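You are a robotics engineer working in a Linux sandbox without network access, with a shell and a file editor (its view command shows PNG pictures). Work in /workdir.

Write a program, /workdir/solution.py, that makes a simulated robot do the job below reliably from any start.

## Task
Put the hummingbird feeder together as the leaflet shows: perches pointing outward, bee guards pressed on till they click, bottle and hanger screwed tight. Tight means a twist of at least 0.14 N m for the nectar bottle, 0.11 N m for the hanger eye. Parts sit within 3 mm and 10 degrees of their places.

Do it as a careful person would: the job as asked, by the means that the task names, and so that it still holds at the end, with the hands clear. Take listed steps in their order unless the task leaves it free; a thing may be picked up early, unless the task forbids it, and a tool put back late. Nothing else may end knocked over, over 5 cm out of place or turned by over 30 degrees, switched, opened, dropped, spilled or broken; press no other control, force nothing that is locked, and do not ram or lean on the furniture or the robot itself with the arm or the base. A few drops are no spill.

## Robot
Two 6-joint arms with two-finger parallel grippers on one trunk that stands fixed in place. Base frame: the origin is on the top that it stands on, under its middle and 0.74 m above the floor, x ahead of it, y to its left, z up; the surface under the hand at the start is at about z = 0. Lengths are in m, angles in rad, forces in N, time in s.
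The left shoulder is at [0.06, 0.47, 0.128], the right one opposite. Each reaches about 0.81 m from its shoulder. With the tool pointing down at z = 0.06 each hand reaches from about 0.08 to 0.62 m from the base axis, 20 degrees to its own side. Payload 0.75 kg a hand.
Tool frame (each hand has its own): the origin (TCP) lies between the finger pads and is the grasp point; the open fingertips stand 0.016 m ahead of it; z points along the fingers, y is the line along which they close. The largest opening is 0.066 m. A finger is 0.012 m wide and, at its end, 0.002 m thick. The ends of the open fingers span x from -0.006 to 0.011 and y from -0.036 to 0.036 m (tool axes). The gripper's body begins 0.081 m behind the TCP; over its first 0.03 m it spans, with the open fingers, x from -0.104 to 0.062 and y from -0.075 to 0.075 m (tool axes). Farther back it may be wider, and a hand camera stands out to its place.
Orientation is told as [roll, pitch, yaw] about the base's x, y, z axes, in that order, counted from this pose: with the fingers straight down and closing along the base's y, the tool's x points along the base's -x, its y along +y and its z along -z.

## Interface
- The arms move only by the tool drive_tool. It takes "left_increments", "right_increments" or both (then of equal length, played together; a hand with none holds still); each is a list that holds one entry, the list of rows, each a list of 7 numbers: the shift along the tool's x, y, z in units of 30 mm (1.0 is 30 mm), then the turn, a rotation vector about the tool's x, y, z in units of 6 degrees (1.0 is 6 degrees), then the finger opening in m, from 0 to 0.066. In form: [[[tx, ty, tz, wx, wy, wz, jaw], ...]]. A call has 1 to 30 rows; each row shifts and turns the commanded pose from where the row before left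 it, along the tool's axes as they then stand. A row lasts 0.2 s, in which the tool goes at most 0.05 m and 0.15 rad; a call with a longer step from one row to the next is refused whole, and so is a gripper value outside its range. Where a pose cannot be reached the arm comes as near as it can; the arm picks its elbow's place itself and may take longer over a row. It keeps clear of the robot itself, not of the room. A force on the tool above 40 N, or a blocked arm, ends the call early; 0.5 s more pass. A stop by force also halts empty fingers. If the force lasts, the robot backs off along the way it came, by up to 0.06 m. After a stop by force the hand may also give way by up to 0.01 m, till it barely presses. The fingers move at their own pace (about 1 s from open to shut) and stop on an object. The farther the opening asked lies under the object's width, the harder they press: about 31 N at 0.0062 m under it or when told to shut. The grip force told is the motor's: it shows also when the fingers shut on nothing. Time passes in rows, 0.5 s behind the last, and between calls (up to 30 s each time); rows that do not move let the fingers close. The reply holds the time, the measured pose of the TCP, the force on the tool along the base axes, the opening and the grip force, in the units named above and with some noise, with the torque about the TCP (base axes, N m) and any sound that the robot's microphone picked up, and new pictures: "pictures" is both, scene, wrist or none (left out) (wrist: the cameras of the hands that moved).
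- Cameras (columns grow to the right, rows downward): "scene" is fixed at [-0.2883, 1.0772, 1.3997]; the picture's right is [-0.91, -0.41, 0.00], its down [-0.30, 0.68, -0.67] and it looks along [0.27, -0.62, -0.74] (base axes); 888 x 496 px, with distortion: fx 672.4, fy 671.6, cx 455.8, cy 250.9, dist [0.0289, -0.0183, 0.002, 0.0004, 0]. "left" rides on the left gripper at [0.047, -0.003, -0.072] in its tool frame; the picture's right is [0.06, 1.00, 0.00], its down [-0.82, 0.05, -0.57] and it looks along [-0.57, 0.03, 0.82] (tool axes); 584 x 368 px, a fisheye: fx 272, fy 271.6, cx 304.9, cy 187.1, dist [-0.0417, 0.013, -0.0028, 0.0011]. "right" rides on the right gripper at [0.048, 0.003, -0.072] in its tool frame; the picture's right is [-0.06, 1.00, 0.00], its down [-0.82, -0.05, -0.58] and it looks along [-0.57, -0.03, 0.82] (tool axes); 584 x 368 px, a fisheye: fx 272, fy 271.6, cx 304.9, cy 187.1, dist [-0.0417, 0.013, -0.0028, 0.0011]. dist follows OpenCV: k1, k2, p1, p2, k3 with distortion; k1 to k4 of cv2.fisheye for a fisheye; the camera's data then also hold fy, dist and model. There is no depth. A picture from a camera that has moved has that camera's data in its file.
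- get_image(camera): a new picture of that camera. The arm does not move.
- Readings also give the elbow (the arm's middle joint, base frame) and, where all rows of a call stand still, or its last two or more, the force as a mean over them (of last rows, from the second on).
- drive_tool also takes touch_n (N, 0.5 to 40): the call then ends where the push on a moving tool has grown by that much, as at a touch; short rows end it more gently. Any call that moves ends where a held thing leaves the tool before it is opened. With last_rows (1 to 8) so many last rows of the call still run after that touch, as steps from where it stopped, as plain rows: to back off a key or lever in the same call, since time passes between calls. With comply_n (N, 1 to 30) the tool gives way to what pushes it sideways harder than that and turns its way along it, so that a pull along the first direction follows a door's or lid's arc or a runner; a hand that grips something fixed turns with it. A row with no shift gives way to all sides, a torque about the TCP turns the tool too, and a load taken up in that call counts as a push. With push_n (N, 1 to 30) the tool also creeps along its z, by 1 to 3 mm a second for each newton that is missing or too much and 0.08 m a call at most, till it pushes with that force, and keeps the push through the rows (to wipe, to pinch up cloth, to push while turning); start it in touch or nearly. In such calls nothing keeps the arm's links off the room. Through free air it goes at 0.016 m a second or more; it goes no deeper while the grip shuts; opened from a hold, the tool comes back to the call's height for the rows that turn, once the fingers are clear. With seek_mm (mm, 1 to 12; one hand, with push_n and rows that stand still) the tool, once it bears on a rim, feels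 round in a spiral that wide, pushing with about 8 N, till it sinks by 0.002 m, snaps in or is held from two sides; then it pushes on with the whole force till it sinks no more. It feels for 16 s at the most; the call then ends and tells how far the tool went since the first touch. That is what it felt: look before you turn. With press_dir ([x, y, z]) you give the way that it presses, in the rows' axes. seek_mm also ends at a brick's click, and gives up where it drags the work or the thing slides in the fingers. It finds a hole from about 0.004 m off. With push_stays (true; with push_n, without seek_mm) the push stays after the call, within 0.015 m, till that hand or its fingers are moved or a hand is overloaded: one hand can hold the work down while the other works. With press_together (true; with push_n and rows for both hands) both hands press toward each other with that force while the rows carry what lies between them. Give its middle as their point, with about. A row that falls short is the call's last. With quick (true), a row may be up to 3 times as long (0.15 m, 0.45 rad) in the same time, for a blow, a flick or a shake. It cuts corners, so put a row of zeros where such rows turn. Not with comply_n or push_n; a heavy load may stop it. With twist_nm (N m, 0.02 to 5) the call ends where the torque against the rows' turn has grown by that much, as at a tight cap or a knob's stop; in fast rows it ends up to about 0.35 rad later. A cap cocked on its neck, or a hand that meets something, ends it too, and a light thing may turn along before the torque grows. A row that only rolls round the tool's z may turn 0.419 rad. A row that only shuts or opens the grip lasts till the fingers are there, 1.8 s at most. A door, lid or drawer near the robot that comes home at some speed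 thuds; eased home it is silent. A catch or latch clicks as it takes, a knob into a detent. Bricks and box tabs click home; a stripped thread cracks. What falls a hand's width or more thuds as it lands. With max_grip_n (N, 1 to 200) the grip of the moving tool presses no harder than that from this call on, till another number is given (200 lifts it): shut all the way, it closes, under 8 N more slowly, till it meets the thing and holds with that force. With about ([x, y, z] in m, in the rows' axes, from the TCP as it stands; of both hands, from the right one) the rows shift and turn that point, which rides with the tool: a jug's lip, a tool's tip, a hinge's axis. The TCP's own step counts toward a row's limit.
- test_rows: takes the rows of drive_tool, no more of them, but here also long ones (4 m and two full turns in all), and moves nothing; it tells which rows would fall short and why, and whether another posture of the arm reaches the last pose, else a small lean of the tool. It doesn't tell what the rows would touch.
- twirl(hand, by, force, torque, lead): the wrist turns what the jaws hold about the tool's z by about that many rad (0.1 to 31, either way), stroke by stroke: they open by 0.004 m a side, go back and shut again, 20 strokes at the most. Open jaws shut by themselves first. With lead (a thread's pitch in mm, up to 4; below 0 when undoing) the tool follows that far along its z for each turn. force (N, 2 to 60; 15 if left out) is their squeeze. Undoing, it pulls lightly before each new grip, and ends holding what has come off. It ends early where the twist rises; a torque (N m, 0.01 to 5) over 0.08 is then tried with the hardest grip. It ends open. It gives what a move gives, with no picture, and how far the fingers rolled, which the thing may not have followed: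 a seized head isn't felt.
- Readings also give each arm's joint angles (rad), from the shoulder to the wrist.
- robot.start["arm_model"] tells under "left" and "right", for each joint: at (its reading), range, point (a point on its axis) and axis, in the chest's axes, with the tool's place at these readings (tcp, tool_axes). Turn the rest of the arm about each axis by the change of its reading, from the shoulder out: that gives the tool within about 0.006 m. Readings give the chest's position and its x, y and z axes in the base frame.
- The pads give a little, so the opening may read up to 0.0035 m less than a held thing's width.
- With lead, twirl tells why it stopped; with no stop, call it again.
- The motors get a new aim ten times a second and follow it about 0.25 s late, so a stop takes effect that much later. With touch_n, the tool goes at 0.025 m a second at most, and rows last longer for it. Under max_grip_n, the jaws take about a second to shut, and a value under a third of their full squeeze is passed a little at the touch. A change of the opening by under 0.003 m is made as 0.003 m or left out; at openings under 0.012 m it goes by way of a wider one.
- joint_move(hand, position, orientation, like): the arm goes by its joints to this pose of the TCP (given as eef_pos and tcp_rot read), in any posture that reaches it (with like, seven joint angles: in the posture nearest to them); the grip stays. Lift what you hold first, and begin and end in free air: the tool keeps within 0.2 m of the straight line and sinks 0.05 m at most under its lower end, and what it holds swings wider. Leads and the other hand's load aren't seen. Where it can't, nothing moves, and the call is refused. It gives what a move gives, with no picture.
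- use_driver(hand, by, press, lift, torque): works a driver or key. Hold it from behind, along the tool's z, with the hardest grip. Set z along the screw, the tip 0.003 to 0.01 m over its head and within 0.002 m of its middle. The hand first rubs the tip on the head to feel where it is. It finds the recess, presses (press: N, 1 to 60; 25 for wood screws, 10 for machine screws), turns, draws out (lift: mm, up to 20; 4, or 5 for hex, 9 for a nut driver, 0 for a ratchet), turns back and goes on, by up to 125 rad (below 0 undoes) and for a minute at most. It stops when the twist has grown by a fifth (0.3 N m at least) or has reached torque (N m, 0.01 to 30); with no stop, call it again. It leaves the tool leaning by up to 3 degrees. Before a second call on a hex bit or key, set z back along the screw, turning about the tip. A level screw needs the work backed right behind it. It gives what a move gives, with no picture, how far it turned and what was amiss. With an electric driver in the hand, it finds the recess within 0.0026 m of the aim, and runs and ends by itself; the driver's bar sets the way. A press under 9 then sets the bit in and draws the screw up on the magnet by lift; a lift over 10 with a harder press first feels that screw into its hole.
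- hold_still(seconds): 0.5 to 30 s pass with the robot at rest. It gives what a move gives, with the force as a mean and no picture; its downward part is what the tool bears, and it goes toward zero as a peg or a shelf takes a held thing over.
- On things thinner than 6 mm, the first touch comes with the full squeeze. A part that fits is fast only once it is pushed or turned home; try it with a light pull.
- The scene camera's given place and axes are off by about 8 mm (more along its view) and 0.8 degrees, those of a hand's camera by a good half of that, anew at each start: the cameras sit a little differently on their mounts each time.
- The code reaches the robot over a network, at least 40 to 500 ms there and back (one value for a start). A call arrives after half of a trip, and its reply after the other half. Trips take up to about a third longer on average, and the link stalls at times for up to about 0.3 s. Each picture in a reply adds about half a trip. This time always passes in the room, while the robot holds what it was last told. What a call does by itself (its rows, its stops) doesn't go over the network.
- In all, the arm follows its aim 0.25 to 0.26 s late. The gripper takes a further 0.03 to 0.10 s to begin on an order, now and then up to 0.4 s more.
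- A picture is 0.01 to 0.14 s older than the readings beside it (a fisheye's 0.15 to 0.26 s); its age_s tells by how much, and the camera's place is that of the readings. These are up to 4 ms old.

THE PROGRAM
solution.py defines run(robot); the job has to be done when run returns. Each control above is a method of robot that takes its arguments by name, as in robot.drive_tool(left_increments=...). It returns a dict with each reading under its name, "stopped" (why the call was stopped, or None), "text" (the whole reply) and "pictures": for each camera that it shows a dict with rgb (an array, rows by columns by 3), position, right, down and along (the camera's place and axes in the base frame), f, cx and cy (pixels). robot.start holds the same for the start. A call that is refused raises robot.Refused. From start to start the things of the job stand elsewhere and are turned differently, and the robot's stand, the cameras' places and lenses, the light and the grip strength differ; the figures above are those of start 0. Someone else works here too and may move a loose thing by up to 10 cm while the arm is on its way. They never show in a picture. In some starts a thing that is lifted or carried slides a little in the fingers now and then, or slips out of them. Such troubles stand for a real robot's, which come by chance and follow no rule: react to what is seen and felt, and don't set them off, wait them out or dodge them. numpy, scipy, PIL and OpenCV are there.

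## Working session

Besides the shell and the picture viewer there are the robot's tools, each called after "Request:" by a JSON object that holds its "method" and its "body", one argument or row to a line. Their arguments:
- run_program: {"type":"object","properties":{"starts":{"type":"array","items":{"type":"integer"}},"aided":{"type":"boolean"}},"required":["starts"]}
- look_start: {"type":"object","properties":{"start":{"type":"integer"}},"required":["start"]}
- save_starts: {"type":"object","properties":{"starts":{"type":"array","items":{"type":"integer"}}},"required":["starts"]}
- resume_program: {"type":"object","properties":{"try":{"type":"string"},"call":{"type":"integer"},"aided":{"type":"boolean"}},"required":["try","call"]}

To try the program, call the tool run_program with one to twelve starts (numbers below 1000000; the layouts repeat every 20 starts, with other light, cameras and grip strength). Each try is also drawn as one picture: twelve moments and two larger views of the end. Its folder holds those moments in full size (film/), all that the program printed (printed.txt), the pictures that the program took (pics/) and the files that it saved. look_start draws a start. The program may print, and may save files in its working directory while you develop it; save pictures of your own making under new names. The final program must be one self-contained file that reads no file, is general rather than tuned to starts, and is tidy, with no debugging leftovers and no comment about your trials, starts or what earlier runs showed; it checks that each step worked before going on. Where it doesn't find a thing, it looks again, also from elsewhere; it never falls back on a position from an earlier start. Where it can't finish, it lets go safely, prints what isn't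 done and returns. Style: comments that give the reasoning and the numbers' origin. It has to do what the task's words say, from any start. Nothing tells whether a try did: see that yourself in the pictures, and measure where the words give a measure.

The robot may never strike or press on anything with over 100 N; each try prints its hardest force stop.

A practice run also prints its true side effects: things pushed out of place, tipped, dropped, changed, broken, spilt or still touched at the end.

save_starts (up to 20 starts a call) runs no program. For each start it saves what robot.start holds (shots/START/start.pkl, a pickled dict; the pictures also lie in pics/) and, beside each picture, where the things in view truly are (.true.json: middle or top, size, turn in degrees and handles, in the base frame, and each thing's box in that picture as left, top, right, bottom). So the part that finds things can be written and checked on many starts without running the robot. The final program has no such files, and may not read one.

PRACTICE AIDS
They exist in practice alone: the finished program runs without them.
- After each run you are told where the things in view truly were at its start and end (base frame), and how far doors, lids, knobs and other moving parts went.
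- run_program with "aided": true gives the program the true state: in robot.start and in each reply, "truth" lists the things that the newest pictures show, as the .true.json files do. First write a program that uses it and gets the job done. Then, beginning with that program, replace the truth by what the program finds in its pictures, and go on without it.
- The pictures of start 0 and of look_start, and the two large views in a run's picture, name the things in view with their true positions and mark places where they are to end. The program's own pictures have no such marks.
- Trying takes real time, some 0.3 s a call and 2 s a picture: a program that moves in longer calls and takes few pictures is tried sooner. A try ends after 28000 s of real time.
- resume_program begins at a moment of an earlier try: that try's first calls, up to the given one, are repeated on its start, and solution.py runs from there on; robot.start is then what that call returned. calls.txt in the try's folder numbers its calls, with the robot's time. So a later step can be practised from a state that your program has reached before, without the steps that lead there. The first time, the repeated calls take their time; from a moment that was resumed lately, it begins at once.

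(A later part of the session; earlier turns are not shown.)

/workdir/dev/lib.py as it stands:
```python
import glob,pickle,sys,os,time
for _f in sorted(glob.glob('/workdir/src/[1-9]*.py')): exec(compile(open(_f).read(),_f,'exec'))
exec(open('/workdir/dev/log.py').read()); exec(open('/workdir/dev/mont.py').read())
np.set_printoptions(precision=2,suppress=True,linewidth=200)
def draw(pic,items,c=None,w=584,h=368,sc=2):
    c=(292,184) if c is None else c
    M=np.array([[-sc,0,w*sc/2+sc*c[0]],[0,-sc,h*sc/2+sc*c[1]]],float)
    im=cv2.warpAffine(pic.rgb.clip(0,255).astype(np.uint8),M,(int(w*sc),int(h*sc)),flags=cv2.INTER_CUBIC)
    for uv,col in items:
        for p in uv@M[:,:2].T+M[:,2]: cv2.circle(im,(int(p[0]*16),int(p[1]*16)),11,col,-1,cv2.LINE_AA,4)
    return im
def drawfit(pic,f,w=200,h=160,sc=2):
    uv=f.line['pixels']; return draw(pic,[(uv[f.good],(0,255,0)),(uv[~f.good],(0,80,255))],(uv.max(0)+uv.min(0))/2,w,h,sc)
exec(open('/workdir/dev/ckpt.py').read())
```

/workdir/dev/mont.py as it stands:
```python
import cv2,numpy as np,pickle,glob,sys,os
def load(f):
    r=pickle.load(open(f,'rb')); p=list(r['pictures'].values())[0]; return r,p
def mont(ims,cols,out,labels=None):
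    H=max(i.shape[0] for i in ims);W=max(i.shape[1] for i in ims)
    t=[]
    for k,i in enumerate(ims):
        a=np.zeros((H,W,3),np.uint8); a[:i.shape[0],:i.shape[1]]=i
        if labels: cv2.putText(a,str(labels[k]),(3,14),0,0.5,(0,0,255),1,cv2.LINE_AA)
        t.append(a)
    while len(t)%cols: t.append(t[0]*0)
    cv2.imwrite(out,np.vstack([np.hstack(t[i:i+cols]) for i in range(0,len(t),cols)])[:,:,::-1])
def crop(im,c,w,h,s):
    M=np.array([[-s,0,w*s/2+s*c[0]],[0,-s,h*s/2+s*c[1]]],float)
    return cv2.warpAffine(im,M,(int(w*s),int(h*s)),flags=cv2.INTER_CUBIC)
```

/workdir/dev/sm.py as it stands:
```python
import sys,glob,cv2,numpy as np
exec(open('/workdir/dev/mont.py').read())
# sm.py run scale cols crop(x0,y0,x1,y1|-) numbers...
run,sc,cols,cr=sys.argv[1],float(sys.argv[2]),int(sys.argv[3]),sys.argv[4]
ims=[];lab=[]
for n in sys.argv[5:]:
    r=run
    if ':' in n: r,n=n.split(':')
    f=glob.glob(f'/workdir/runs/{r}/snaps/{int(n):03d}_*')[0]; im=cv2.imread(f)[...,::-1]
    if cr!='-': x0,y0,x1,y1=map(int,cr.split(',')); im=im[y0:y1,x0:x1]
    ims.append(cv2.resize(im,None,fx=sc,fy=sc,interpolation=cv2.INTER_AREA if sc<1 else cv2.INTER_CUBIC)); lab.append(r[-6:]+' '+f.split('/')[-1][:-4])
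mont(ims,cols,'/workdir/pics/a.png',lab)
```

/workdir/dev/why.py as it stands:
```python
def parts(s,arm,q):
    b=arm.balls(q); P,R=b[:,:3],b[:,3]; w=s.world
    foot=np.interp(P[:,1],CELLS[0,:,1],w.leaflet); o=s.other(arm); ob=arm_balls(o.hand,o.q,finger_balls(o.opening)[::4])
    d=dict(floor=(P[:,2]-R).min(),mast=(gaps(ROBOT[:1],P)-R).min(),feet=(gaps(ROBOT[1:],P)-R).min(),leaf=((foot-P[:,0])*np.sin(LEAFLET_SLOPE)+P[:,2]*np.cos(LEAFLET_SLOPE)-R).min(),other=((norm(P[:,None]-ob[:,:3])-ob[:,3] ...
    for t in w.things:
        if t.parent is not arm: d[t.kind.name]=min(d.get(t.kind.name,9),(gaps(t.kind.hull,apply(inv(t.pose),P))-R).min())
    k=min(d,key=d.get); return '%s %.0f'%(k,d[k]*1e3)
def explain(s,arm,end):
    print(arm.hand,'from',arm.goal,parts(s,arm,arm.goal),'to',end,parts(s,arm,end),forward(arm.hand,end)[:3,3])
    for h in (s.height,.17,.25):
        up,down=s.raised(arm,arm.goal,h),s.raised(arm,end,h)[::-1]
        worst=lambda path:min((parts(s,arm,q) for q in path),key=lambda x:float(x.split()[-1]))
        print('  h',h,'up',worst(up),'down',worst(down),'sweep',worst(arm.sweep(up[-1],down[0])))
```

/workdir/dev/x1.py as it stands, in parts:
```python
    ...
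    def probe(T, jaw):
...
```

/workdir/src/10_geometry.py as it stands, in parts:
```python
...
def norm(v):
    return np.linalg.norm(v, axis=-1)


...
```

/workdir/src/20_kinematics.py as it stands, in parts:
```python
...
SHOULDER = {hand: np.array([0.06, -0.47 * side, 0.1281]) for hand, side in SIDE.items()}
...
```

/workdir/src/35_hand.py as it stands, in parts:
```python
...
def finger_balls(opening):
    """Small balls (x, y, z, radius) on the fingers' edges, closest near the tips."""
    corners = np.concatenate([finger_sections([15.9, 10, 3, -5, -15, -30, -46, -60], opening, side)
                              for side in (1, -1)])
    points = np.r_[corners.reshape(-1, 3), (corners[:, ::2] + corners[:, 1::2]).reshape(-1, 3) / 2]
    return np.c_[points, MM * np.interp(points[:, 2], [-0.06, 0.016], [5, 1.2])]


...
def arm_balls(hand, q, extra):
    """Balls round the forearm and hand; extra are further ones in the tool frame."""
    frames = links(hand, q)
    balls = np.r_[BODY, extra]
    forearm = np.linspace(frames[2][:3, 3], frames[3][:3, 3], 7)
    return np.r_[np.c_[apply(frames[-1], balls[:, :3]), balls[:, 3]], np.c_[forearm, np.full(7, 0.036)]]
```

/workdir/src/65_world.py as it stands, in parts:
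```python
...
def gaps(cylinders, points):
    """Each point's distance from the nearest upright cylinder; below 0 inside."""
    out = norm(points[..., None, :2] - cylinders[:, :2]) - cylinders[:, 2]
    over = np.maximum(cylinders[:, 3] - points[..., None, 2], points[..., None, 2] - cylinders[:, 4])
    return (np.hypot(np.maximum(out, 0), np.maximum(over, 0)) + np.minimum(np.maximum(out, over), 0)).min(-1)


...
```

```bash
cd /workdir && cat > dev/t23.py <<'E'
exec(open('/workdir/dev/lib.py').read())
from scipy.optimize import differential_evolution
out=pickle.load(open('runs/023_start33/probe.pkl','rb'))[:700]
B=np.array([arm_balls('left',q,finger_balls(.05)[::3])[:-7] for T,q,j,t in out]); bad=np.array([not o[3].startswith('every') for o in out])
P=B[...,:3]-np.r_[SHOULDER['left'][:2],0]; r=B[...,3]
def box(x):
    cx,hx,hy,top,rad=x
    d=np.stack([np.abs(P[...,0]-cx)-hx,np.abs(P[...,1])-hy,P[...,2]-top],-1)
    return (norm(np.maximum(d,0))+np.minimum(d.max(-1),0)-rad-r).min(1)
def cyl(x):
    cx,R,top,rad=x
    d=np.stack([np.hypot(P[...,0]-cx,P[...,1])-R,P[...,2]-top],-1)
    return (norm(np.maximum(d,0))+np.minimum(d.max(-1),0)-rad-r).min(1)
for f,bounds in ((box,[(-.05,.05),(0,.15),(0,.15),(0,.2),(0,.05)]),(cyl,[(-.05,.05),(0,.15),(0,.2),(0,.05)])):
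    loss=lambda x:np.logaddexp(0,np.where(bad,1,-1)*f(x)/.004).sum()
    res=differential_evolution(loss,bounds,maxiter=25,popsize=8,seed=0,polish=False)
    g=f(res.x); print(f.__name__,res.x*1e3,res.fun,'bad with gap>0',np.sort(g[bad])[-12:]*1e3,'good with gap<0',np.sort(g[~bad])[:12]*1e3)
Q=np.array([o[1] for o in out]); print(Q[bad].min(0),Q[bad].max(0))
E
python3 dev/t23.py
```

```text
box [-9.29 77.48 52.79 41.83 49.38] 92.65223710471992 bad with gap>0 [ 2.87  2.97  3.3   4.33  4.77  4.83  5.53  5.58 10.52 11.28 17.2  18.28] good with gap<0 [-14.7   -8.83  -7.38  -7.34  -6.61  -6.44  -5.61  -5.05  -3.98  -3.97  -3.66  -3.12]
cyl [10.64 89.69 53.36 24.13] 69.86169286540618 bad with gap>0 [ 2.75  3.61  3.85  4.85  4.93  5.17  5.49  6.44  8.3   9.52 11.18 16.23] good with gap<0 [-12.67  -5.6   -5.29  -5.08  -4.83  -4.19  -3.61  -2.79  -2.61  -1.24   0.44   0.53]
[-1.37 -0.72  2.34 -0.77  0.71 -2.88] [2.24 0.19 2.75 0.84 1.59 2.93]
```

```bash
cd /workdir && cat >> dev/t23.py <<'E'
def two(cs):
    C=np.array([(cx,0,R,-1,top) for cx,R,top in cs]); return (gaps(C,P)-r).min(1)
for cs in ([(.01,.118,.07),(.01,.10,.085)],[(.01,.122,.06),(.01,.105,.085)],[(.005,.125,.07),(0,.10,.09)],[(.01,.12,.075)],[(.01,.125,.07)],[(.01,.125,.05),(.01,.11,.075),(0,.08,.1)]):
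    g=two(cs); print(cs,np.sort(g[bad])[-8:]*1e3,(g[~bad]<0).sum())
g=two([(.01,.118,.07)])
for k in np.nonzero(bad&(g>-.002))[0]:
    i=(gaps(np.array([(.01,0,.118,-1,.07)]),P[k])-r[k]).argmin(); print(round(g[k]*1e3),i,P[k,i]*1e3,out[k][1],out[k][0][2,3],out[k][3][70:110])
E
sed -i 's/^for f,bounds in (.*/for f,bounds in ():/' dev/t23.py; python3 dev/t23.py
```

```text
[-1.37 -0.72  2.34 -0.77  0.71 -2.88] [2.24 0.19 2.75 0.84 1.59 2.93]
[(0.01, 0.118, 0.07), (0.01, 0.1, 0.085)] [-1.46 -0.03  0.19  1.16  3.01  3.69  5.68  8.72] 29
[(0.01, 0.122, 0.06), (0.01, 0.105, 0.085)] [0.91 1.1  2.84 3.78 6.75 7.53 8.12 9.18] 39
[(0.005, 0.125, 0.07), (0, 0.1, 0.09)] [-2.98 -2.66  1.16  3.01  3.64  3.72  4.85  9.96] 39
[(0.01, 0.12, 0.075)] [-3.46 -3.   -1.99 -1.81 -1.36  2.2   8.62 15.92] 39
[(0.01, 0.125, 0.07)] [-3.25 -1.58 -0.16  0.27  1.16  3.01 13.62 20.92] 43
[(0.01, 0.125, 0.05), (0.01, 0.11, 0.075), (0, 0.08, 0.1)] [2.2  2.53 3.03 4.33 5.02 5.22 5.54 6.5 ] 31
21 24 [122.14  -6.81  92.13] [-0.59 -0.43  2.53  0.25  1.59 -2.76] 0.11 's body; short by 0.011 m and 0.0 rad; n
0 30 [102.42 -77.02  67.8 ] [-0.16 -0.37  2.73  0.71  1.2   0.76] 0.065 's body; short by 0.02 m and 0.0 rad; no
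0 39 [  35.62 -117.68   68.18] [ 1.6  -0.71  2.74 -0.16  0.99 -2.24] 0.065 's body; short by 0.005 m and 0.0 rad; n
1 41 [112.99  51.78  73.91] [-0.94 -0.6   2.72  0.43  0.97 -1.57] 0.065 's body; short by 0.011 m and 0.0 rad; n
-1 27 [128.67  11.41  59.8 ] [-0.68 -0.58  2.72  0.46  1.04  1.33] 0.065 's body; short by 0.014 m and 0.0 rad; n
-1 27 [  11.36 -118.39   64.84] [ 1.69 -0.29  2.53 -0.25  1.26  2.64] 0.065 's body; short by 0.006 m and 0.0 rad; n
14 32 [96.82 66.8  87.92] [ 0.02 -0.38  2.71 -0.77  1.09  2.21] 0.065 's body; short by 0.006 m and 0.0 rad; n
1 0 [  -2.46 -104.99   94.4 ] [ 1.92 -0.31  2.73 -0.56  0.76 -1.23] 0.02 's body; short by 0.009 m and 0.0 rad; n
7 42 [ 95.08 -58.89  80.7 ] [ 1.18 -0.48  2.72 -0.63  1.09 -1.05] 0.065 's body; short by 0.013 m and 0.0 rad; n
4 31 [112.67  59.74  77.14] [-0.83 -0.2   2.55  0.54  1.28  0.62] 0.065 's body; short by 0.005 m and 0.0 rad; n
3 31 [105.38  68.93  76.51] [-1.2  -0.31  2.67  0.71  1.16  0.81] 0.065 's body; short by 0.009 m and 0.0 rad; n
```

```bash
cd /workdir && for s in 30 31 34 36 37 38 39; do echo "== $s"; awk '/^STEP add_bottle/{p=1} /^STEP tighten_bottle/{p=0} p' runs/021_start$s/log.txt | grep -v "see basin\|SAVED\|^review\|seated" | cut -c1-150 | head -32; done; ls runs/021_start31/pics | sed -n '1,8p;100,104p'
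```

```text
== 30
STEP add_bottle 1159.5
hover nectar bottle right cost 4.6 q [-0.17  0.46  1.78  0.79  1.62 -2.43] False 131
hover nectar bottle right cost 4.2 q [-0.17  0.46  1.78  0.79  1.62 -2.43] False 132
hover nectar bottle right cost 4.2 q [-0.17  0.46  1.78  0.79  1.62 -2.43] False 133
hover nectar bottle right cost 4.2 q [-0.17  0.46  1.78  0.79  1.62 -2.43] False 134
hover nectar bottle right cost 4.2 q [-0.17  0.46  1.78  0.79  1.62 -2.43] False 135
TROUBLE the nectar bottle cannot be made out 1187.9
STEP add_bottle 1198.3
hover nectar bottle right cost 4.6 q [-0.17  0.46  1.79  0.81  1.6  -2.43] False 138
hover nectar bottle right cost 4.5 q [-0.17  0.46  1.79  0.81  1.6  -2.43] False 139
hover nectar bottle right cost 4.5 q [-0.17  0.46  1.79  0.81  1.6  -2.43] False 140
hover nectar bottle right cost 4.5 q [-0.17  0.46  1.79  0.81  1.6  -2.43] False 141
hover nectar bottle right cost 4.5 q [-0.17  0.46  1.79  0.81  1.6  -2.43] False 142
TROUBLE the nectar bottle cannot be made out 1219.6
search right [ 0.4  -0.38] 7570 17
STEP add_bottle 1246.2
hover nectar bottle right cost 5.0 q [-0.09  0.3   1.86  0.62  1.35  0.89] True 149
  at grip share 0.35 off [0.794 0.054 0.636] lag [ 0.318 -0.945  0.025] z -0.9 150
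  at grip share 0.40 off [ 0.427 -0.817 -0.105] lag [ 0.829  0.055 -0.33 ] z -0.9 151
  at grip share 0.42 off [1.053 0.008 0.223] lag [ 0.378 -0.879 -0.485] z -0.9 152
  grip 0.0536 27.3
  held share 0.39 0.11 n 92  d [ 2.5  0.2 -0.7] [ 0.3 -2.2 -0.4] TRUE d [10.  9.  3.] tilt 93/87 153
  held share 0.45 0.10 n 106 SLID from 0.06 14 d [0.5 0.4 0.1] [ 0.3 -5.5  0. ] TRUE d [12.  3. -1.] tilt 4/6 154
  line up [ 3.991 -2.065 23.971]
  held share 0.45 0.11 n 105 SLID from 0.08 18 d [0.5 0.4 0.2] [ 0.4 -5.5  0. ] TRUE d [13.  3. -1.] tilt 4/6 155
  line up [ 2.008 -0.133 11.204]
  held share 0.44 0.09 n 104 SLID from 0.08 17 d [0.6 0.4 0.1] [ 0.4 -5.5  0.1] TRUE d [12.  3. -2.] tilt 4/6 156
  line up [-1.176 -0.261 11.662]
  held share 0.43 0.09 n 102 SLID from 0.08 18 d [0.6 0.5 0.1] [ 0.4 -5.5  0.2] TRUE d [11.  3. -2.] tilt 4/6 157
  line up [-0.459 -0.358 10.639]
  down [-3.016  1.3    6.555] [1.6, -0.2, 9.5]
  BLOCKED
== 31
STEP add_bottle 961.5
hover nectar bottle right cost 4.5 q [ 0.79  0.18  2.1  -0.18  1.61 -0.2 ] True 135
  at grip share 0.57 off [ 2.092  0.343 -1.118] lag [ 0.674  0.061 -0.316] z 0.7 136
  at grip share 0.54 off [-0.539 -0.098  0.656] lag [-0.176 -0.15   0.012] z -0.3 137
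  grip 0.0543 30.1
  held share 0.52 0.97 n 109  d [ 0.7  0.4 -0.4] [0.7 0.6 0.7] TRUE d [ 1. -1. -0.] tilt 88/88 138
  held share 0.47 1.00 n 103 SLID from 0.15 31 d [ 0.9 -0.   1.4] [-0.3 -2.9 -0.1] TRUE d [ 7. -1.  3.] tilt 1/3 139
  line up [ 1.365  0.991 20.161]
  held share 0.47 1.00 n 103 SLID from 0.13 28 d [ 0.8 -0.   1.5] [-0.3 -3.1 -0.2] TRUE d [ 8. -1.  2.] tilt 1/4 140
  line up [ 0.689  0.226 10.882]
  held share 0.48 1.00 n 104 SLID from 0.12 26 d [ 1.  -0.1  1.4] [-0.2 -2.9 -0.3] TRUE d [ 7. -1.  2.] tilt 1/3 141
  line up [-0.391 -0.167 10.001]
  down [-0.729  0.404  1.719] [0.8, 0.4, 2.9]
  down [-0.589  0.174 -0.649] [0.1, 0.9, 2.6]
== 34
STEP add_bottle 1012.0
hover nectar bottle right cost 4.4 q [0.85 0.21 2.05 0.35 1.57 0.4 ] True 134
  at grip share 0.92 off [ 1.11  -0.908 -2.045] lag [-0.638  1.016 -0.93 ] z 0.6 135
  at grip share 0.88 off [ 0.624 -0.247  0.486] lag [ 0.949  0.158 -0.153] z 0.8 136
  grip 0.0543 28.0
  held share 0.95 1.00 n 212  d [1.3 0.4 0. ] [0.4 0.5 0.2] TRUE d [-5. -2. -2.] tilt 88/88 137
  held share 0.58 0.97 n 129  d [-0.  0. -0.] [ 0.  -0.  -0.1] TRUE d [-5. -2.  0.] tilt 1/1 138
  line up [ 0.322  5.802 21.133]
  held share 0.57 0.96 n 128  d [-0.  0. -0.] [ 0. -0. -0.] TRUE d [-6. -2. -0.] tilt 1/0 139
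  line up [ 0.147  1.522 11.237]
  held share 0.58 0.96 n 131  d [-0.  0. -0.] [ 0. -0. -0.] TRUE d [-6. -1. -0.] tilt 1/0 140
  line up [-0.432  0.59  11.491]
  down [ 0.477 -0.22   1.527] [2.6, 2.4, 3.8]
  down [ 0.52  -0.046 -0.661] [1.8, 1.8, 2.5]
== 36
STEP add_bottle 1301.3
hover nectar bottle right cost 4.4 q [ 0.06  0.05  2.03 -0.    1.09 -0.02] True 181
  at grip share 1.00 off [ 0.309  0.97  -1.739] lag [-0.386 -0.635  1.277] z 5.0 182
  grip 0.054 29.9
  held share 1.00 0.78 n 230  d [-0.1 -0.1 -0.1] [ 0.7 -0.4 -0. ] TRUE d [ 6.  2. -5.] tilt 88/89 183
  held share 0.94 1.00 n 217  d [-0.  0.  0.] [0. 0. 0.] TRUE d [ 7.  2. -5.] tilt 88/88 184
  put [-0.307  0.573  4.155]
  left at True [-0.361  0.396 -0.823] 185
hover nectar bottle right cost 4.3 q [-0.58  0.36  1.96  0.79  1.56 -2.48] False 186
hover nectar bottle right cost 4.2 q [-0.58  0.36  1.96  0.79  1.56 -2.48] False 187
hover nectar bottle right cost 4.2 q [-0.58  0.36  1.96  0.79  1.56 -2.48] False 188
hover nectar bottle right cost 4.2 q [-0.58  0.36  1.96  0.79  1.56 -2.48] False 189
hover nectar bottle right cost 4.2 q [-0.58  0.36  1.96  0.79  1.56 -2.48] False 190
TROUBLE the nectar bottle cannot be made out 1362.6
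STEP add_bottle 1373.5
hover nectar bottle right cost 4.5 q [-0.58  0.35  1.96  0.79  1.55 -2.47] False 193
hover nectar bottle right cost 4.3 q [-0.58  0.35  1.96  0.79  1.55 -2.47] False 194
hover nectar bottle right cost 4.3 q [-0.58  0.35  1.96  0.79  1.55 -2.47] False 195
hover nectar bottle right cost 4.3 q [-0.58  0.35  1.96  0.79  1.55 -2.47] False 196
hover nectar bottle right cost 4.3 q [-0.58  0.35  1.96  0.79  1.55 -2.47] False 197
TROUBLE the nectar bottle cannot be made out 1394.4
STEP add_bottle 1404.6
hover nectar bottle right cost 5.0 q [-0.48  0.19  2.    0.59  1.34  0.83] True 200
  at grip share 0.49 off [0.282 0.016 0.585] lag [ 0.639 -0.352  0.919] z 3.0 201
  grip 0.0543 30.1
  held share 0.45 1.00 n 103  d [0.7 0.4 0. ] [ 0.   0.2 -0.1] TRUE d [ 7.  3. -4.] tilt 88/88 202
  held share 0.49 0.08 n 115 SLID from 0.20 46 d [0.9 0.5 2.3] [-0.  -2.8 -0. ] TRUE d [ 3. -1.  2.] tilt 0/2 203
  line up [ 1.858 -0.924 20.453]
  held share 0.49 0.08 n 116 SLID from 0.18 41 d [1.1 0.5 2.2] [ 0.  -2.6  0. ] TRUE d [ 2. -2.  3.] tilt 0/2 204
  line up [ 0.425 -0.393  8.998]
  down [-0.486  0.6    1.443] [1.9, -0.6, 3.6]
  down [-0.404  0.873  0.968] [2.6, 3.1, 6.4]
== 37
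STEP add_bottle 1133.2
hover nectar bottle right cost 5.1 q [ 1.77  0.01  2.42 -0.95  1.25  2.42] False 164
hover nectar bottle right cost 4.9 q [ 1.77  0.01  2.42 -0.95  1.25  2.42] False 165
hover nectar bottle right cost 4.9 q [ 1.77  0.01  2.42 -0.95  1.25  2.42] True 166
  at grip share 0.00 off [-0.537  0.212  0.125] lag [-0.437 -0.18  -0.357] z 2.8 167
  at grip share 0.02 off [-0.366  0.052 -0.747] lag [ 0.428 -0.1   -0.692] z 2.8 168
  at grip share 0.02 off [ 0.81  -0.693  0.408] lag [0.263 0.616 0.929] z 2.8 169
TROUBLE the nectar bottle is not between the fingers 1173.5
STEP add_bottle 1178.2
hover nectar bottle right cost 5.2 q [ 1.8   0.09  2.39 -0.99  1.32  2.5 ] True 172
  at grip share 0.65 off [ 0.543 -4.927  0.888] lag [-0.276 -0.01   0.013] z 1.9 173
  at grip share 0.73 off [0.211 3.769 0.16 ] lag [-0.49   0.269 -0.065] z 1.1 174
  at grip share 0.57 off [-0.166 -4.922  0.054] lag [-0.005 -0.586  0.139] z 1.1 175
TROUBLE the nectar bottle is not between the fingers 1205.9
STEP add_bottle 1210.0
hover nectar bottle right cost 5.1 q [ 1.69  0.06  2.3  -0.79  1.32  2.41] False 178
hover nectar bottle right cost 5.0 q [ 1.69  0.06  2.3  -0.79  1.32  2.41] False 179
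hover nectar bottle right cost 5.0 q [ 1.69  0.06  2.3  -0.79  1.32  2.41] False 180
hover nectar bottle right cost 5.0 q [ 1.69  0.06  2.3  -0.79  1.32  2.41] False 181
hover nectar bottle right cost 5.0 q [ 1.69  0.06  2.3  -0.79  1.32  2.41] False 182
TROUBLE the nectar bottle cannot be made out 1227.7
STEP add_bottle 1236.7
hover nectar bottle right cost 5.5 q [ 1.69 -0.04  2.38 -0.81  1.16 -0.86] True 185
  at grip share 0.85 off [-1.932 -0.011  0.349] lag [ 0.581 -0.138  0.818] z -2.7 186
  at grip share 0.57 off [ 1.846  0.536 -0.712] lag [ 0.138 -0.084 -0.3  ] z 0.9 187
  at grip share 0.60 off [-1.368 -0.194  0.093] lag [0.692 0.142 1.119] z 0.8 188
  grip 0.0543 27.5
  held share 0.59 1.00 n 128  d [ 0.9  0.5 -0.4] [0.5 0.7 0.7] TRUE d [-4.  1. -1.] tilt 88/89 189
  held share 0.35 0.96 n 77  d [-0. -0. -0.] [-0.  0.  0.] TRUE d [-4.  0.  0.] tilt 0/0 190
  line up [ 5.431 -2.684 23.799]
  held share 0.48 1.00 n 108 SLID from 0.19 41 d [-1.1 -0.   2.2] [-0.1 -5.3  0.2] TRUE d [-1. -0.  2.] tilt 1/5 191
  line up [ 0.623 -0.945 13.197]
== 38
STEP add_bottle 1030.6
hover nectar bottle right cost 4.7 q [0.36 0.68 1.05 0.03 1.4  2.09] True 144
  at grip share 0.98 off [ 0.656  1.079 -0.71 ] lag [-0.981 -0.602 -0.119] z -1.2 145
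  grip 0.0538 26.3
  held share 1.00 1.00 n 209  d [ 0.  -0.4 -0.2] [-0.3 -0.6 -0.2] TRUE d [-4.  5.  2.] tilt 89/89 146
  held share 1.00 1.00 n 208  d [-0.  0. -0.] [0. 0. 0.] TRUE d [-3.  4.  1.] tilt 88/89 147
  put [ 0.182 -0.317 -0.036]
  left at True [-0.799 -0.563 -2.062] 148
hover nectar bottle right cost 4.2 q [-0.2   0.64  1.41  0.66  1.77 -2.39] True 149
  at grip share 0.63 off [-0.363  0.167  0.022] lag [0.664 0.834 0.481] z 2.5 150
  grip 0.0542 25.4
  held share 0.61 0.81 n 186  d [-0.1  0.1 -0.2] [ 0.3 -0.4 -0.7] TRUE d [-3.  4.  1.] tilt 89/91 151
  held share 0.78 0.52 n 238  d [ 0.1 -0.   0.1] [-0.1 -0.  -0.1] TRUE d [-6.  4. -0.] tilt 2/0 152
  line up [ 1.365  1.196 21.991]
  held share 0.80 0.52 n 242  d [ 0.1 -0.   0. ] [-0.1 -0.  -0.1] TRUE d [-6.  4. -1.] tilt 2/0 153
  line up [-0.398 -0.265  9.809]
  down [0.503 1.121 4.468] [0.2, 2.0, 8.4]
  BLOCKED
  held share 0.79 0.46 n 241  d [ 0.1 -0.   0. ] [-0.1 -0.  -0.1] TRUE d [-6.  3. -1.] tilt 2/0 154
  line up [-0.369  0.508 20.681]
  held share 0.78 0.44 n 236  d [ 0.1 -0.   0. ] [-0.1 -0.1 -0.1] TRUE d [-6.  3. -1.] tilt 2/1 155
  line up [ 0.404  0.277 10.892]
  down [-0.744  0.021  0.272] [0.6, 1.8, 2.4]
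  down [-0.201 -0.02  -0.795] [0.7, 2.2, 4.6]
== 39
STEP add_bottle 1394.9
hover nectar bottle right cost 5.1 q [-0.39  0.05  2.27  0.99  0.94  1.09] True 205
  at grip share 0.83 off [ 2.184 -2.041 -0.569] lag [ 1.167 -1.392 -0.637] z 0.9 206
  at grip share 0.81 off [-0.371 -0.453  0.08 ] lag [0.295 0.143 0.188] z 0.7 207
  grip 0.0542 30.7
  held share 0.83 1.00 n 211  d [ 0.3  0.2 -0.1] [0.5 0.2 0.1] TRUE d [ 7.  1. -3.] tilt 87/87 208
TROUBLE there is no clear way for the right arm 1438.8
  held share 0.79 0.88 n 202  d [0. 0. 0.] [ 0. -0. -0.] TRUE d [ 7.  1. -3.] tilt 88/88 209
  put [ 0.938 -1.124  0.41 ]
  left at True [ 1.174  1.187 -1.785] 210
STEP add_bottle 1460.9
hover nectar bottle right cost 4.8 q [-0.44  0.51  1.68  0.87  1.56 -2.31] False 213
hover nectar bottle right cost 4.4 q [-0.44  0.51  1.68  0.87  1.56 -2.31] True 214
  at grip share 0.39 off [ 0.461 -0.395 -1.111] lag [-0.387  1.145 -0.228] z 1.4 215
  at grip share 0.42 off [ 0.277 -0.431  0.52 ] lag [-0.395 -0.263  0.553] z 1.4 216
  at grip share 0.43 off [-0.233  0.824 -0.79 ] lag [ 0.822  0.566 -0.62 ] z 1.4 217
  grip 0.0542 30.1
  held share 0.88 0.24 n 296 SLID from 0.49 175 d [-0.8  0.   2.2] [ 0.6 -0.4 -0.3] TRUE d [ 7. -1. -3.] tilt 87/88 218
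  held share 0.69 0.18 n 232  d [-0. -0. -0.] [-0. -0.  0.] TRUE d [ 5. -1.  3.] tilt 1/1 219
  line up [-7.161 -8.365 12.167]
  held share 0.71 0.18 n 238  d [-0. -0. -0.] [0. 0. 0.] TRUE d [ 5. -0.  3.] tilt 2/0 220
  line up [-0.648 -2.097  9.292]
  held share 0.70 0.18 n 236  d [-0. -0. -0.] [-0.  0. -0.] TRUE d [ 4. -1.  2.] tilt 2/0 221
  line up [-0.487  0.892 11.125]
  held share 0.71 0.20 n 237  d [-0. -0. -0.] [-0.  0. -0.] TRUE d [ 5. -1.  3.] tilt 2/0 222
  line up [-0.063 -0.387 10.016]
  down [-0.078 -0.693 -0.661] [0.6, 0.7, 2.3]
  down [ 0.243 -0.715 -1.234] [0.3, 0.2, 3.7]
000_left.json
000_left.png
000_right.json
000_right.png
000_scene.json
000_scene.png
004_left.json
004_left.png
098_right.png
101_right.json
101_right.png
102_right.json
102_right.png
```

```bash
cd /workdir && python3 dev/sm.py 021_start31 0.42 4 - 135 137 138 141 021_start34:134 021_start34:136 021_start34:137 021_start34:140 021_start38:149 021_start38:150 021_start38:151 021_start38:153 021_start36:186 021_start36:201 021_start36:202 021_start36:204
```

```text
(no output)
```

View /workdir/pics/a.png

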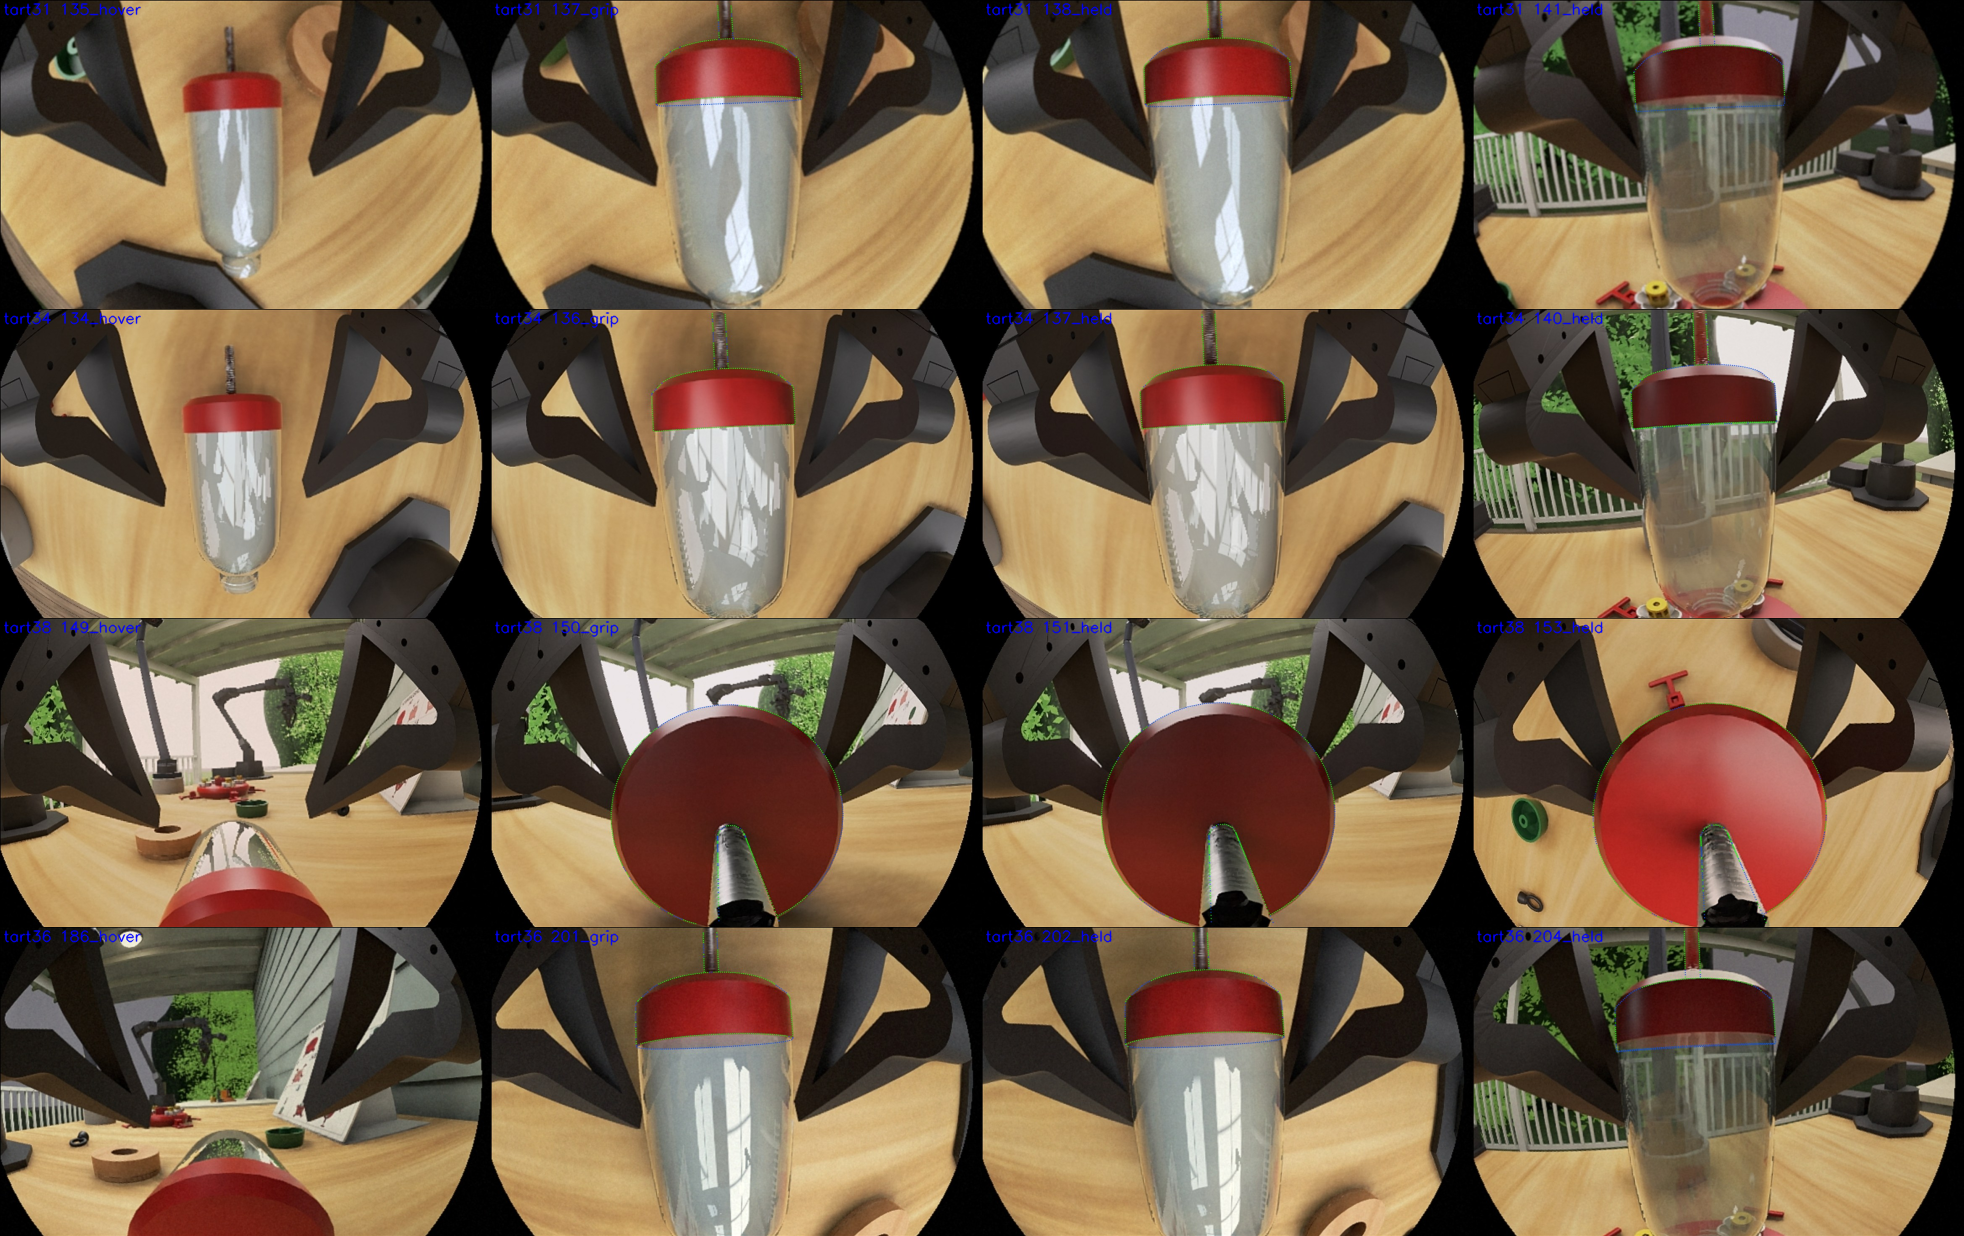

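```bash
cd /workdir && cat dev/dbg.py dev/mock.py dev/mm.sh; grep -n "TROUBLE\|gone\|^hover" runs/021_start35/log.txt | cut -c1-160; ls runs/021_start35/*.pkl
```

```text
exec(open('/workdir/dev/mock.py').read().split("if __name__")[0]); exec(open('/workdir/dev/why.py').read())
def upto(n):
    S=setup(n)
    try:
        while S.next_step(): S.next_step()()
    except Trouble as e: print(n,e,'site',S.site[:2,3])
    return S
def whynot(S,t,grips=None,goals=None,lift=.03):
    grips=grips or t.kind.grips
    for arm in S.arms:
        picks=(t.pose if goals is None else goals[:,None])@grips.tool; picks=picks.reshape(-1,4,4); q,c=S.effort(arm,picks,HOVER if goals is None else lift); ok=np.nonzero(np.isfinite(c))[0]
        res=collections.Counter(); arm.jaw=arm.opening=grips.width[0]+.012
        for k in ok:
            p=parts(S,arm,q[k]).rsplit(' ',1); res['ok' if float(p[1])>0 else p[0]]+=1
        if len(ok): print('  ',t.kind.name,t.middle[:2],'rest',t.rest,'head %.0f'%(np.arctan2(*t.pose[1::-1,2])/DEG if t.kind in (EYE,BOTTLE) and t.rest==0 else heading(t.pose)/DEG),arm.hand,len(ok),'%.1f'%c.min(),dict(res))
# planning-level mock: perfect arms, perfect sight. usage: mock.py seeds...   (seed<20: that layout; else mixed layouts with a mover)
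exec(open('/workdir/dev/lib.py').read())
import json, traceback
exec(open('/workdir/dev/why.py').read())
LOG=open(os.devnull,'w')
def snap(*a,**k): return 0
def save(*a,**k): pass
def tr(*a): return ''
def truth_of(*a): return ''
NAMES={'feeder basin':BASIN,'feeder flower':FLOWER,'feeder perch':PERCH,'ant moat':MOAT,'bee guard':GUARD,'nectar bottle':BOTTLE,'hanger eye':EYE}
def layout(n):
    T={}
    for f in glob.glob(f'/workdir/shots/{n}/pics/*.true.json'):
        d=json.load(open(f))
        for t in (d if isinstance(d,list) else d['things']): T[(t['name'],tuple(t['centre']))]=t
    return [(NAMES[t['name']],np.array(t['centre'][:2]),(t['yaw']+{'nectar bottle':96,'hanger eye':-90}.get(t['name'],0))*DEG) for t in T.values()]
def pose_of(kind,xy,yaw):
    rest=kind.rests[0]; return on_table(*xy,yaw)@frame(p=-apply(rest,kind.middle)*[1,1,0])@rest
def apart(kind,P,things,gap=0.025):
    a=apply(P,kind.cloud[::8])[:,:2]
    return gaps(ROBOT,np.c_[a,np.full(len(a),.005)]).min()>0.015 and all(norm(a[:,None]-apply(t.pose,t.kind.cloud[::8])[:,:2]).min()>gap and norm(apply(P,kind.middle)[:2]-t.middle[:2])>0.04+0.06*(BASIN in (kind,t.kind)) for t in things)
class Refused(Exception): pass
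class Fake:
    Refused=Refused
    def __init__(s,n):
        s.start=pickle.load(open(f'/workdir/shots/{n%20}/start.pkl','rb')); s.t=0; s.state={k:v for k,v in s.start.items() if k.startswith(HANDS)}
    def reply(s): return dict(s.state,time_s=s.t,stopped=None,text='',pictures=dict(left=None,right=None))
PIC=None
class FFit:
    def __init__(s,P): s.place,s.share,s.inner,s.count,s.pose=P,1.,1.,100,P
def v_init(s,arm,data): s.hand,s.calibration,s.picture,s.read,s.fingers,s.opening=arm.hand,arm.calibration,PIC,arm.read,fingers_mesh(arm.opening),arm.opening
View.__init__=v_init
View.fit=lambda s,kind,guess,*a,**k: FFit(guess)
View.locate=lambda s,*a,**k: FFit(TRUE[0].pose)
Arm.command_for=lambda s,q:q
def follow(s,path,look=False,rest=0):
    if np.isnan(path).any(): raise Trouble(f"the {s.hand} arm cannot reach there")
    R=s.robot; w=S.world
    for q in path:
        s.goal=q
        if len(path)>1 and S.surveyed:
            g=w.clearance(s,arm_balls(s.hand,q,np.zeros((0,4))))
            if g<WORST[0]: WORST[:]=[g,traceback.extract_stack()[-2].name+'/'+STEP[0]+' '+s.hand+' '+parts(S,s,q)+' '+str(q)+str(forward(s.hand,q)[:3,3])]
    R.t+=0.2*(len(path)+max(rest,5*look))+0.8
    op=s.opening; g=0
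    if s.jaw<op-2*MM and rest==2 and not len(path) and traceback.extract_stack()[-3].name in ('take','regrip'): op=(s.jaw or -3.9*MM)+SQUEEZE-1.5*MM; g=30
    elif s.gripping and s.jaw<op: g=30
    else: op=s.jaw
    R.state.update({s.hand+'_joint angles':np.insert(s.goal,2,0),s.hand+'_opening':op,s.hand+'_grip_force':g})
    s.note(R.reply())
    return View(s,None) if look else None
Arm.follow=follow
def anchor(s): s.anchored=True
Arm.anchor=anchor
def update(w,view):
    d=norm(CELLS-view.camera[:3,3]); w.seen|=view.sees(CELLS.reshape(-1,3)).reshape(d.shape)&(d<0.36)
    if not w.things: w.things=list(TRUE); w.basin=TRUE[0]; w.leaflet=np.where(np.abs(CELLS[0,:,1]-LEAF[1])<0.23,LEAF[0],9.)
    if MOVER and S.surveyed and traceback.extract_stack()[-2].name=='take' and RNG.random()<0.12:
        t=min([t for t in w.things if t.parent is None and t.kind is not BLOCK],key=lambda t:norm(t.middle-view.tool[:3,3]))
        for _ in range(20):
            a=RNG.random()*7; P=frame(p=t.middle+RNG.uniform(.04,.1)*np.r_[np.cos(a),np.sin(a),0])@turn('z',RNG.normal()*.5)@frame(p=-t.middle)@t.pose
            m=apply(P,t.kind.middle)
            if apart(t.kind,P,[o for o in w.things if o is not t]) and 0.08<m[0]<0.57 and abs(m[1])<0.5 and not (t.kind is BASIN and w.mounted(FLOWER)): t.local=P; break
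    for t in w.things: t.view=view
World.update=update
Scout.spot_basin=lambda s,view:(TRUE[0].middle,(1,1))
def cal_add(c,hand,read,fit): c.places=[np.r_[TRUE[0].pose[:2,3],heading(TRUE[0].pose)]]
Calibration.add=cal_add
Assembler.measure=lambda s,t,v:True
Assembler.seated=lambda s,*a:True
World.absent=lambda *a:False
def ph(s,arm,p): arm.clicks+=RNG.random()<0.6
Assembler.press_home=ph
_stroke=Assembler.stroke
def stroke(s,arm,thing,*a,**k):
    _stroke(s,arm,thing,*a,**k); th=THREADS[thing.kind]
    thing.local=shift(z=max(th.home-thing.local[2,3],-th.pitch*1.5))@thing.local
    return 1.0*(thing.local[2,3]<th.home+1e-4)
Assembler.stroke=stroke
COUNT=collections.Counter(); STEP=['']
def log(*a,end=''):
    if a[0]=='STEP': STEP[0]=a[1]
    if a[0]=='hover': COSTS.append(float(a[3][5:]))
    if a[0]=='  put': COUNT[STEP[0]]+=1
    if a[0]=='TROUBLE' and not isinstance(a[1],Trouble): print(a[1])
    if VERB: print(*a)
VERB=os.environ.get('V')
def setup(n):
    global RNG,TRUE,MOVER,LEAF,PIC,S,WORST,COSTS
    RNG=np.random.default_rng(n); MOVER=n>=20; TRUE=[]; WORST=[9,'']; COSTS=[]; COUNT.clear(); TROUBLES.clear()
    order=lambda L:sorted(L,key=lambda t:KINDS.index(t[0]))
    for k,(kind,xy,yaw) in enumerate(order(layout(n%20))):
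        for _ in range(300):
            if n>=20: kind,xy,yaw=order(layout(RNG.integers(20)))[k]; xy=xy+RNG.normal(size=2)*.01; yaw=RNG.random()*7
            P=pose_of(kind,xy,yaw)
            if n<20 or apart(kind,P,TRUE): break
        TRUE.append(Thing(kind,P))
    for _ in range(300):
        P=on_table(RNG.uniform(.27,.34),RNG.uniform(-.5,-.28),0)
        if apart(BLOCK,P,TRUE): TRUE.append(Thing(BLOCK,P)); break
    xmax=max(apply(t.pose,t.kind.cloud)[:,0].max() for t in TRUE if -.2<t.middle[1]<.3)
    LEAF=(max(RNG.uniform(.57,.62),xmax+.025),RNG.uniform(.02,.1))
    R=Fake(n); PIC=Picture(R.start['pictures']['left']); S=Assembler(R); return S
def go(n):
    t0=time.time(); S=setup(n); print(n,end=': ')
    try: S.work()
    except Exception as e: print('GIVE UP',STEP[0],end=' ')
    S.withdraw()
    print(S.undone() or 'ok','sim %d cpu %d'%(S.robot.t,time.time()-t0),'puts',{k[4:]:v for k,v in COUNT.items()},'maxcost %.0f'%max(COSTS+[0]),'body gap %.0f %s'%(WORST[0]*1e3,WORST[1]) if WORST[0]<0.002 else '',flush=True)
if __name__=='__main__':
    for n in sys.argv[1:]: go(int(n))
#!/bin/bash
# mm.sh from to : mock on two cores
cd /workdir; export OMP_NUM_THREADS=1 OPENBLAS_NUM_THREADS=1
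timeout 570 python3 dev/mock.py $(seq $1 2 $2) > /tmp/m1 2>&1 &
timeout 570 python3 dev/mock.py $(seq $(($1+1)) 2 $2) > /tmp/m2 2>&1; wait
cat /tmp/m1 /tmp/m2 | sort -n > /tmp/m; echo "clean: $(grep -c '^[0-9]*: ok' /tmp/m) of $(wc -l < /tmp/m)"; grep -v '^[0-9]*: ok' /tmp/m | sed "s/['()]//g" | cut -c1-200
25:hover bee guard left cost 0.4 q [ 1.17  0.33  1.66 -0.    1.15 -0.44] True 1
32:hover flower right cost 0.3 q [1.02 0.61 1.22 0.   1.32 0.34] True 6
39:hover basin right cost 0.2 q [ 1.28 -0.08  2.11 -0.    1.11  0.38] True 11
48:hover flower left cost 0.2 q [ 0.83  0.23  1.84 -0.    1.07 -0.44] True 16
64:gone flower [0.576 0.177 0.005]
65:hover flower left cost 0.5 q [ 0.5   0.83  0.82  0.06  1.32 -0.36] False 25
66:TROUBLE the flower is no longer there 458.4
70:hover flower right cost 0.3 q [ 0.95  0.61  1.21 -0.    1.32 -0.62] True 27
89:hover flower left cost 0.4 q [ 0.91  0.81  0.87 -0.    1.47 -1.44] True 38
105:TROUBLE the flower cannot be got at 577.3
109:TROUBLE the flower cannot be got at 581.1
113:TROUBLE the flower cannot be got at 586.7
117:TROUBLE the flower cannot be got at 591.6
121:TROUBLE the flower cannot be got at 595.2
runs/021_start35/s048_start.pkl
runs/021_start35/s107_set_up_basin.pkl
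runs/021_start35/s125_add_flower.pkl
runs/021_start35/s149_add_flower.pkl
runs/021_start35/s168_add_flower.pkl
runs/021_start35/t126.pkl
runs/021_start35/t168.pkl
runs/021_start35/t169.pkl
runs/021_start35/t170.pkl
runs/021_start35/t171.pkl
runs/021_start35/t172.pkl
```

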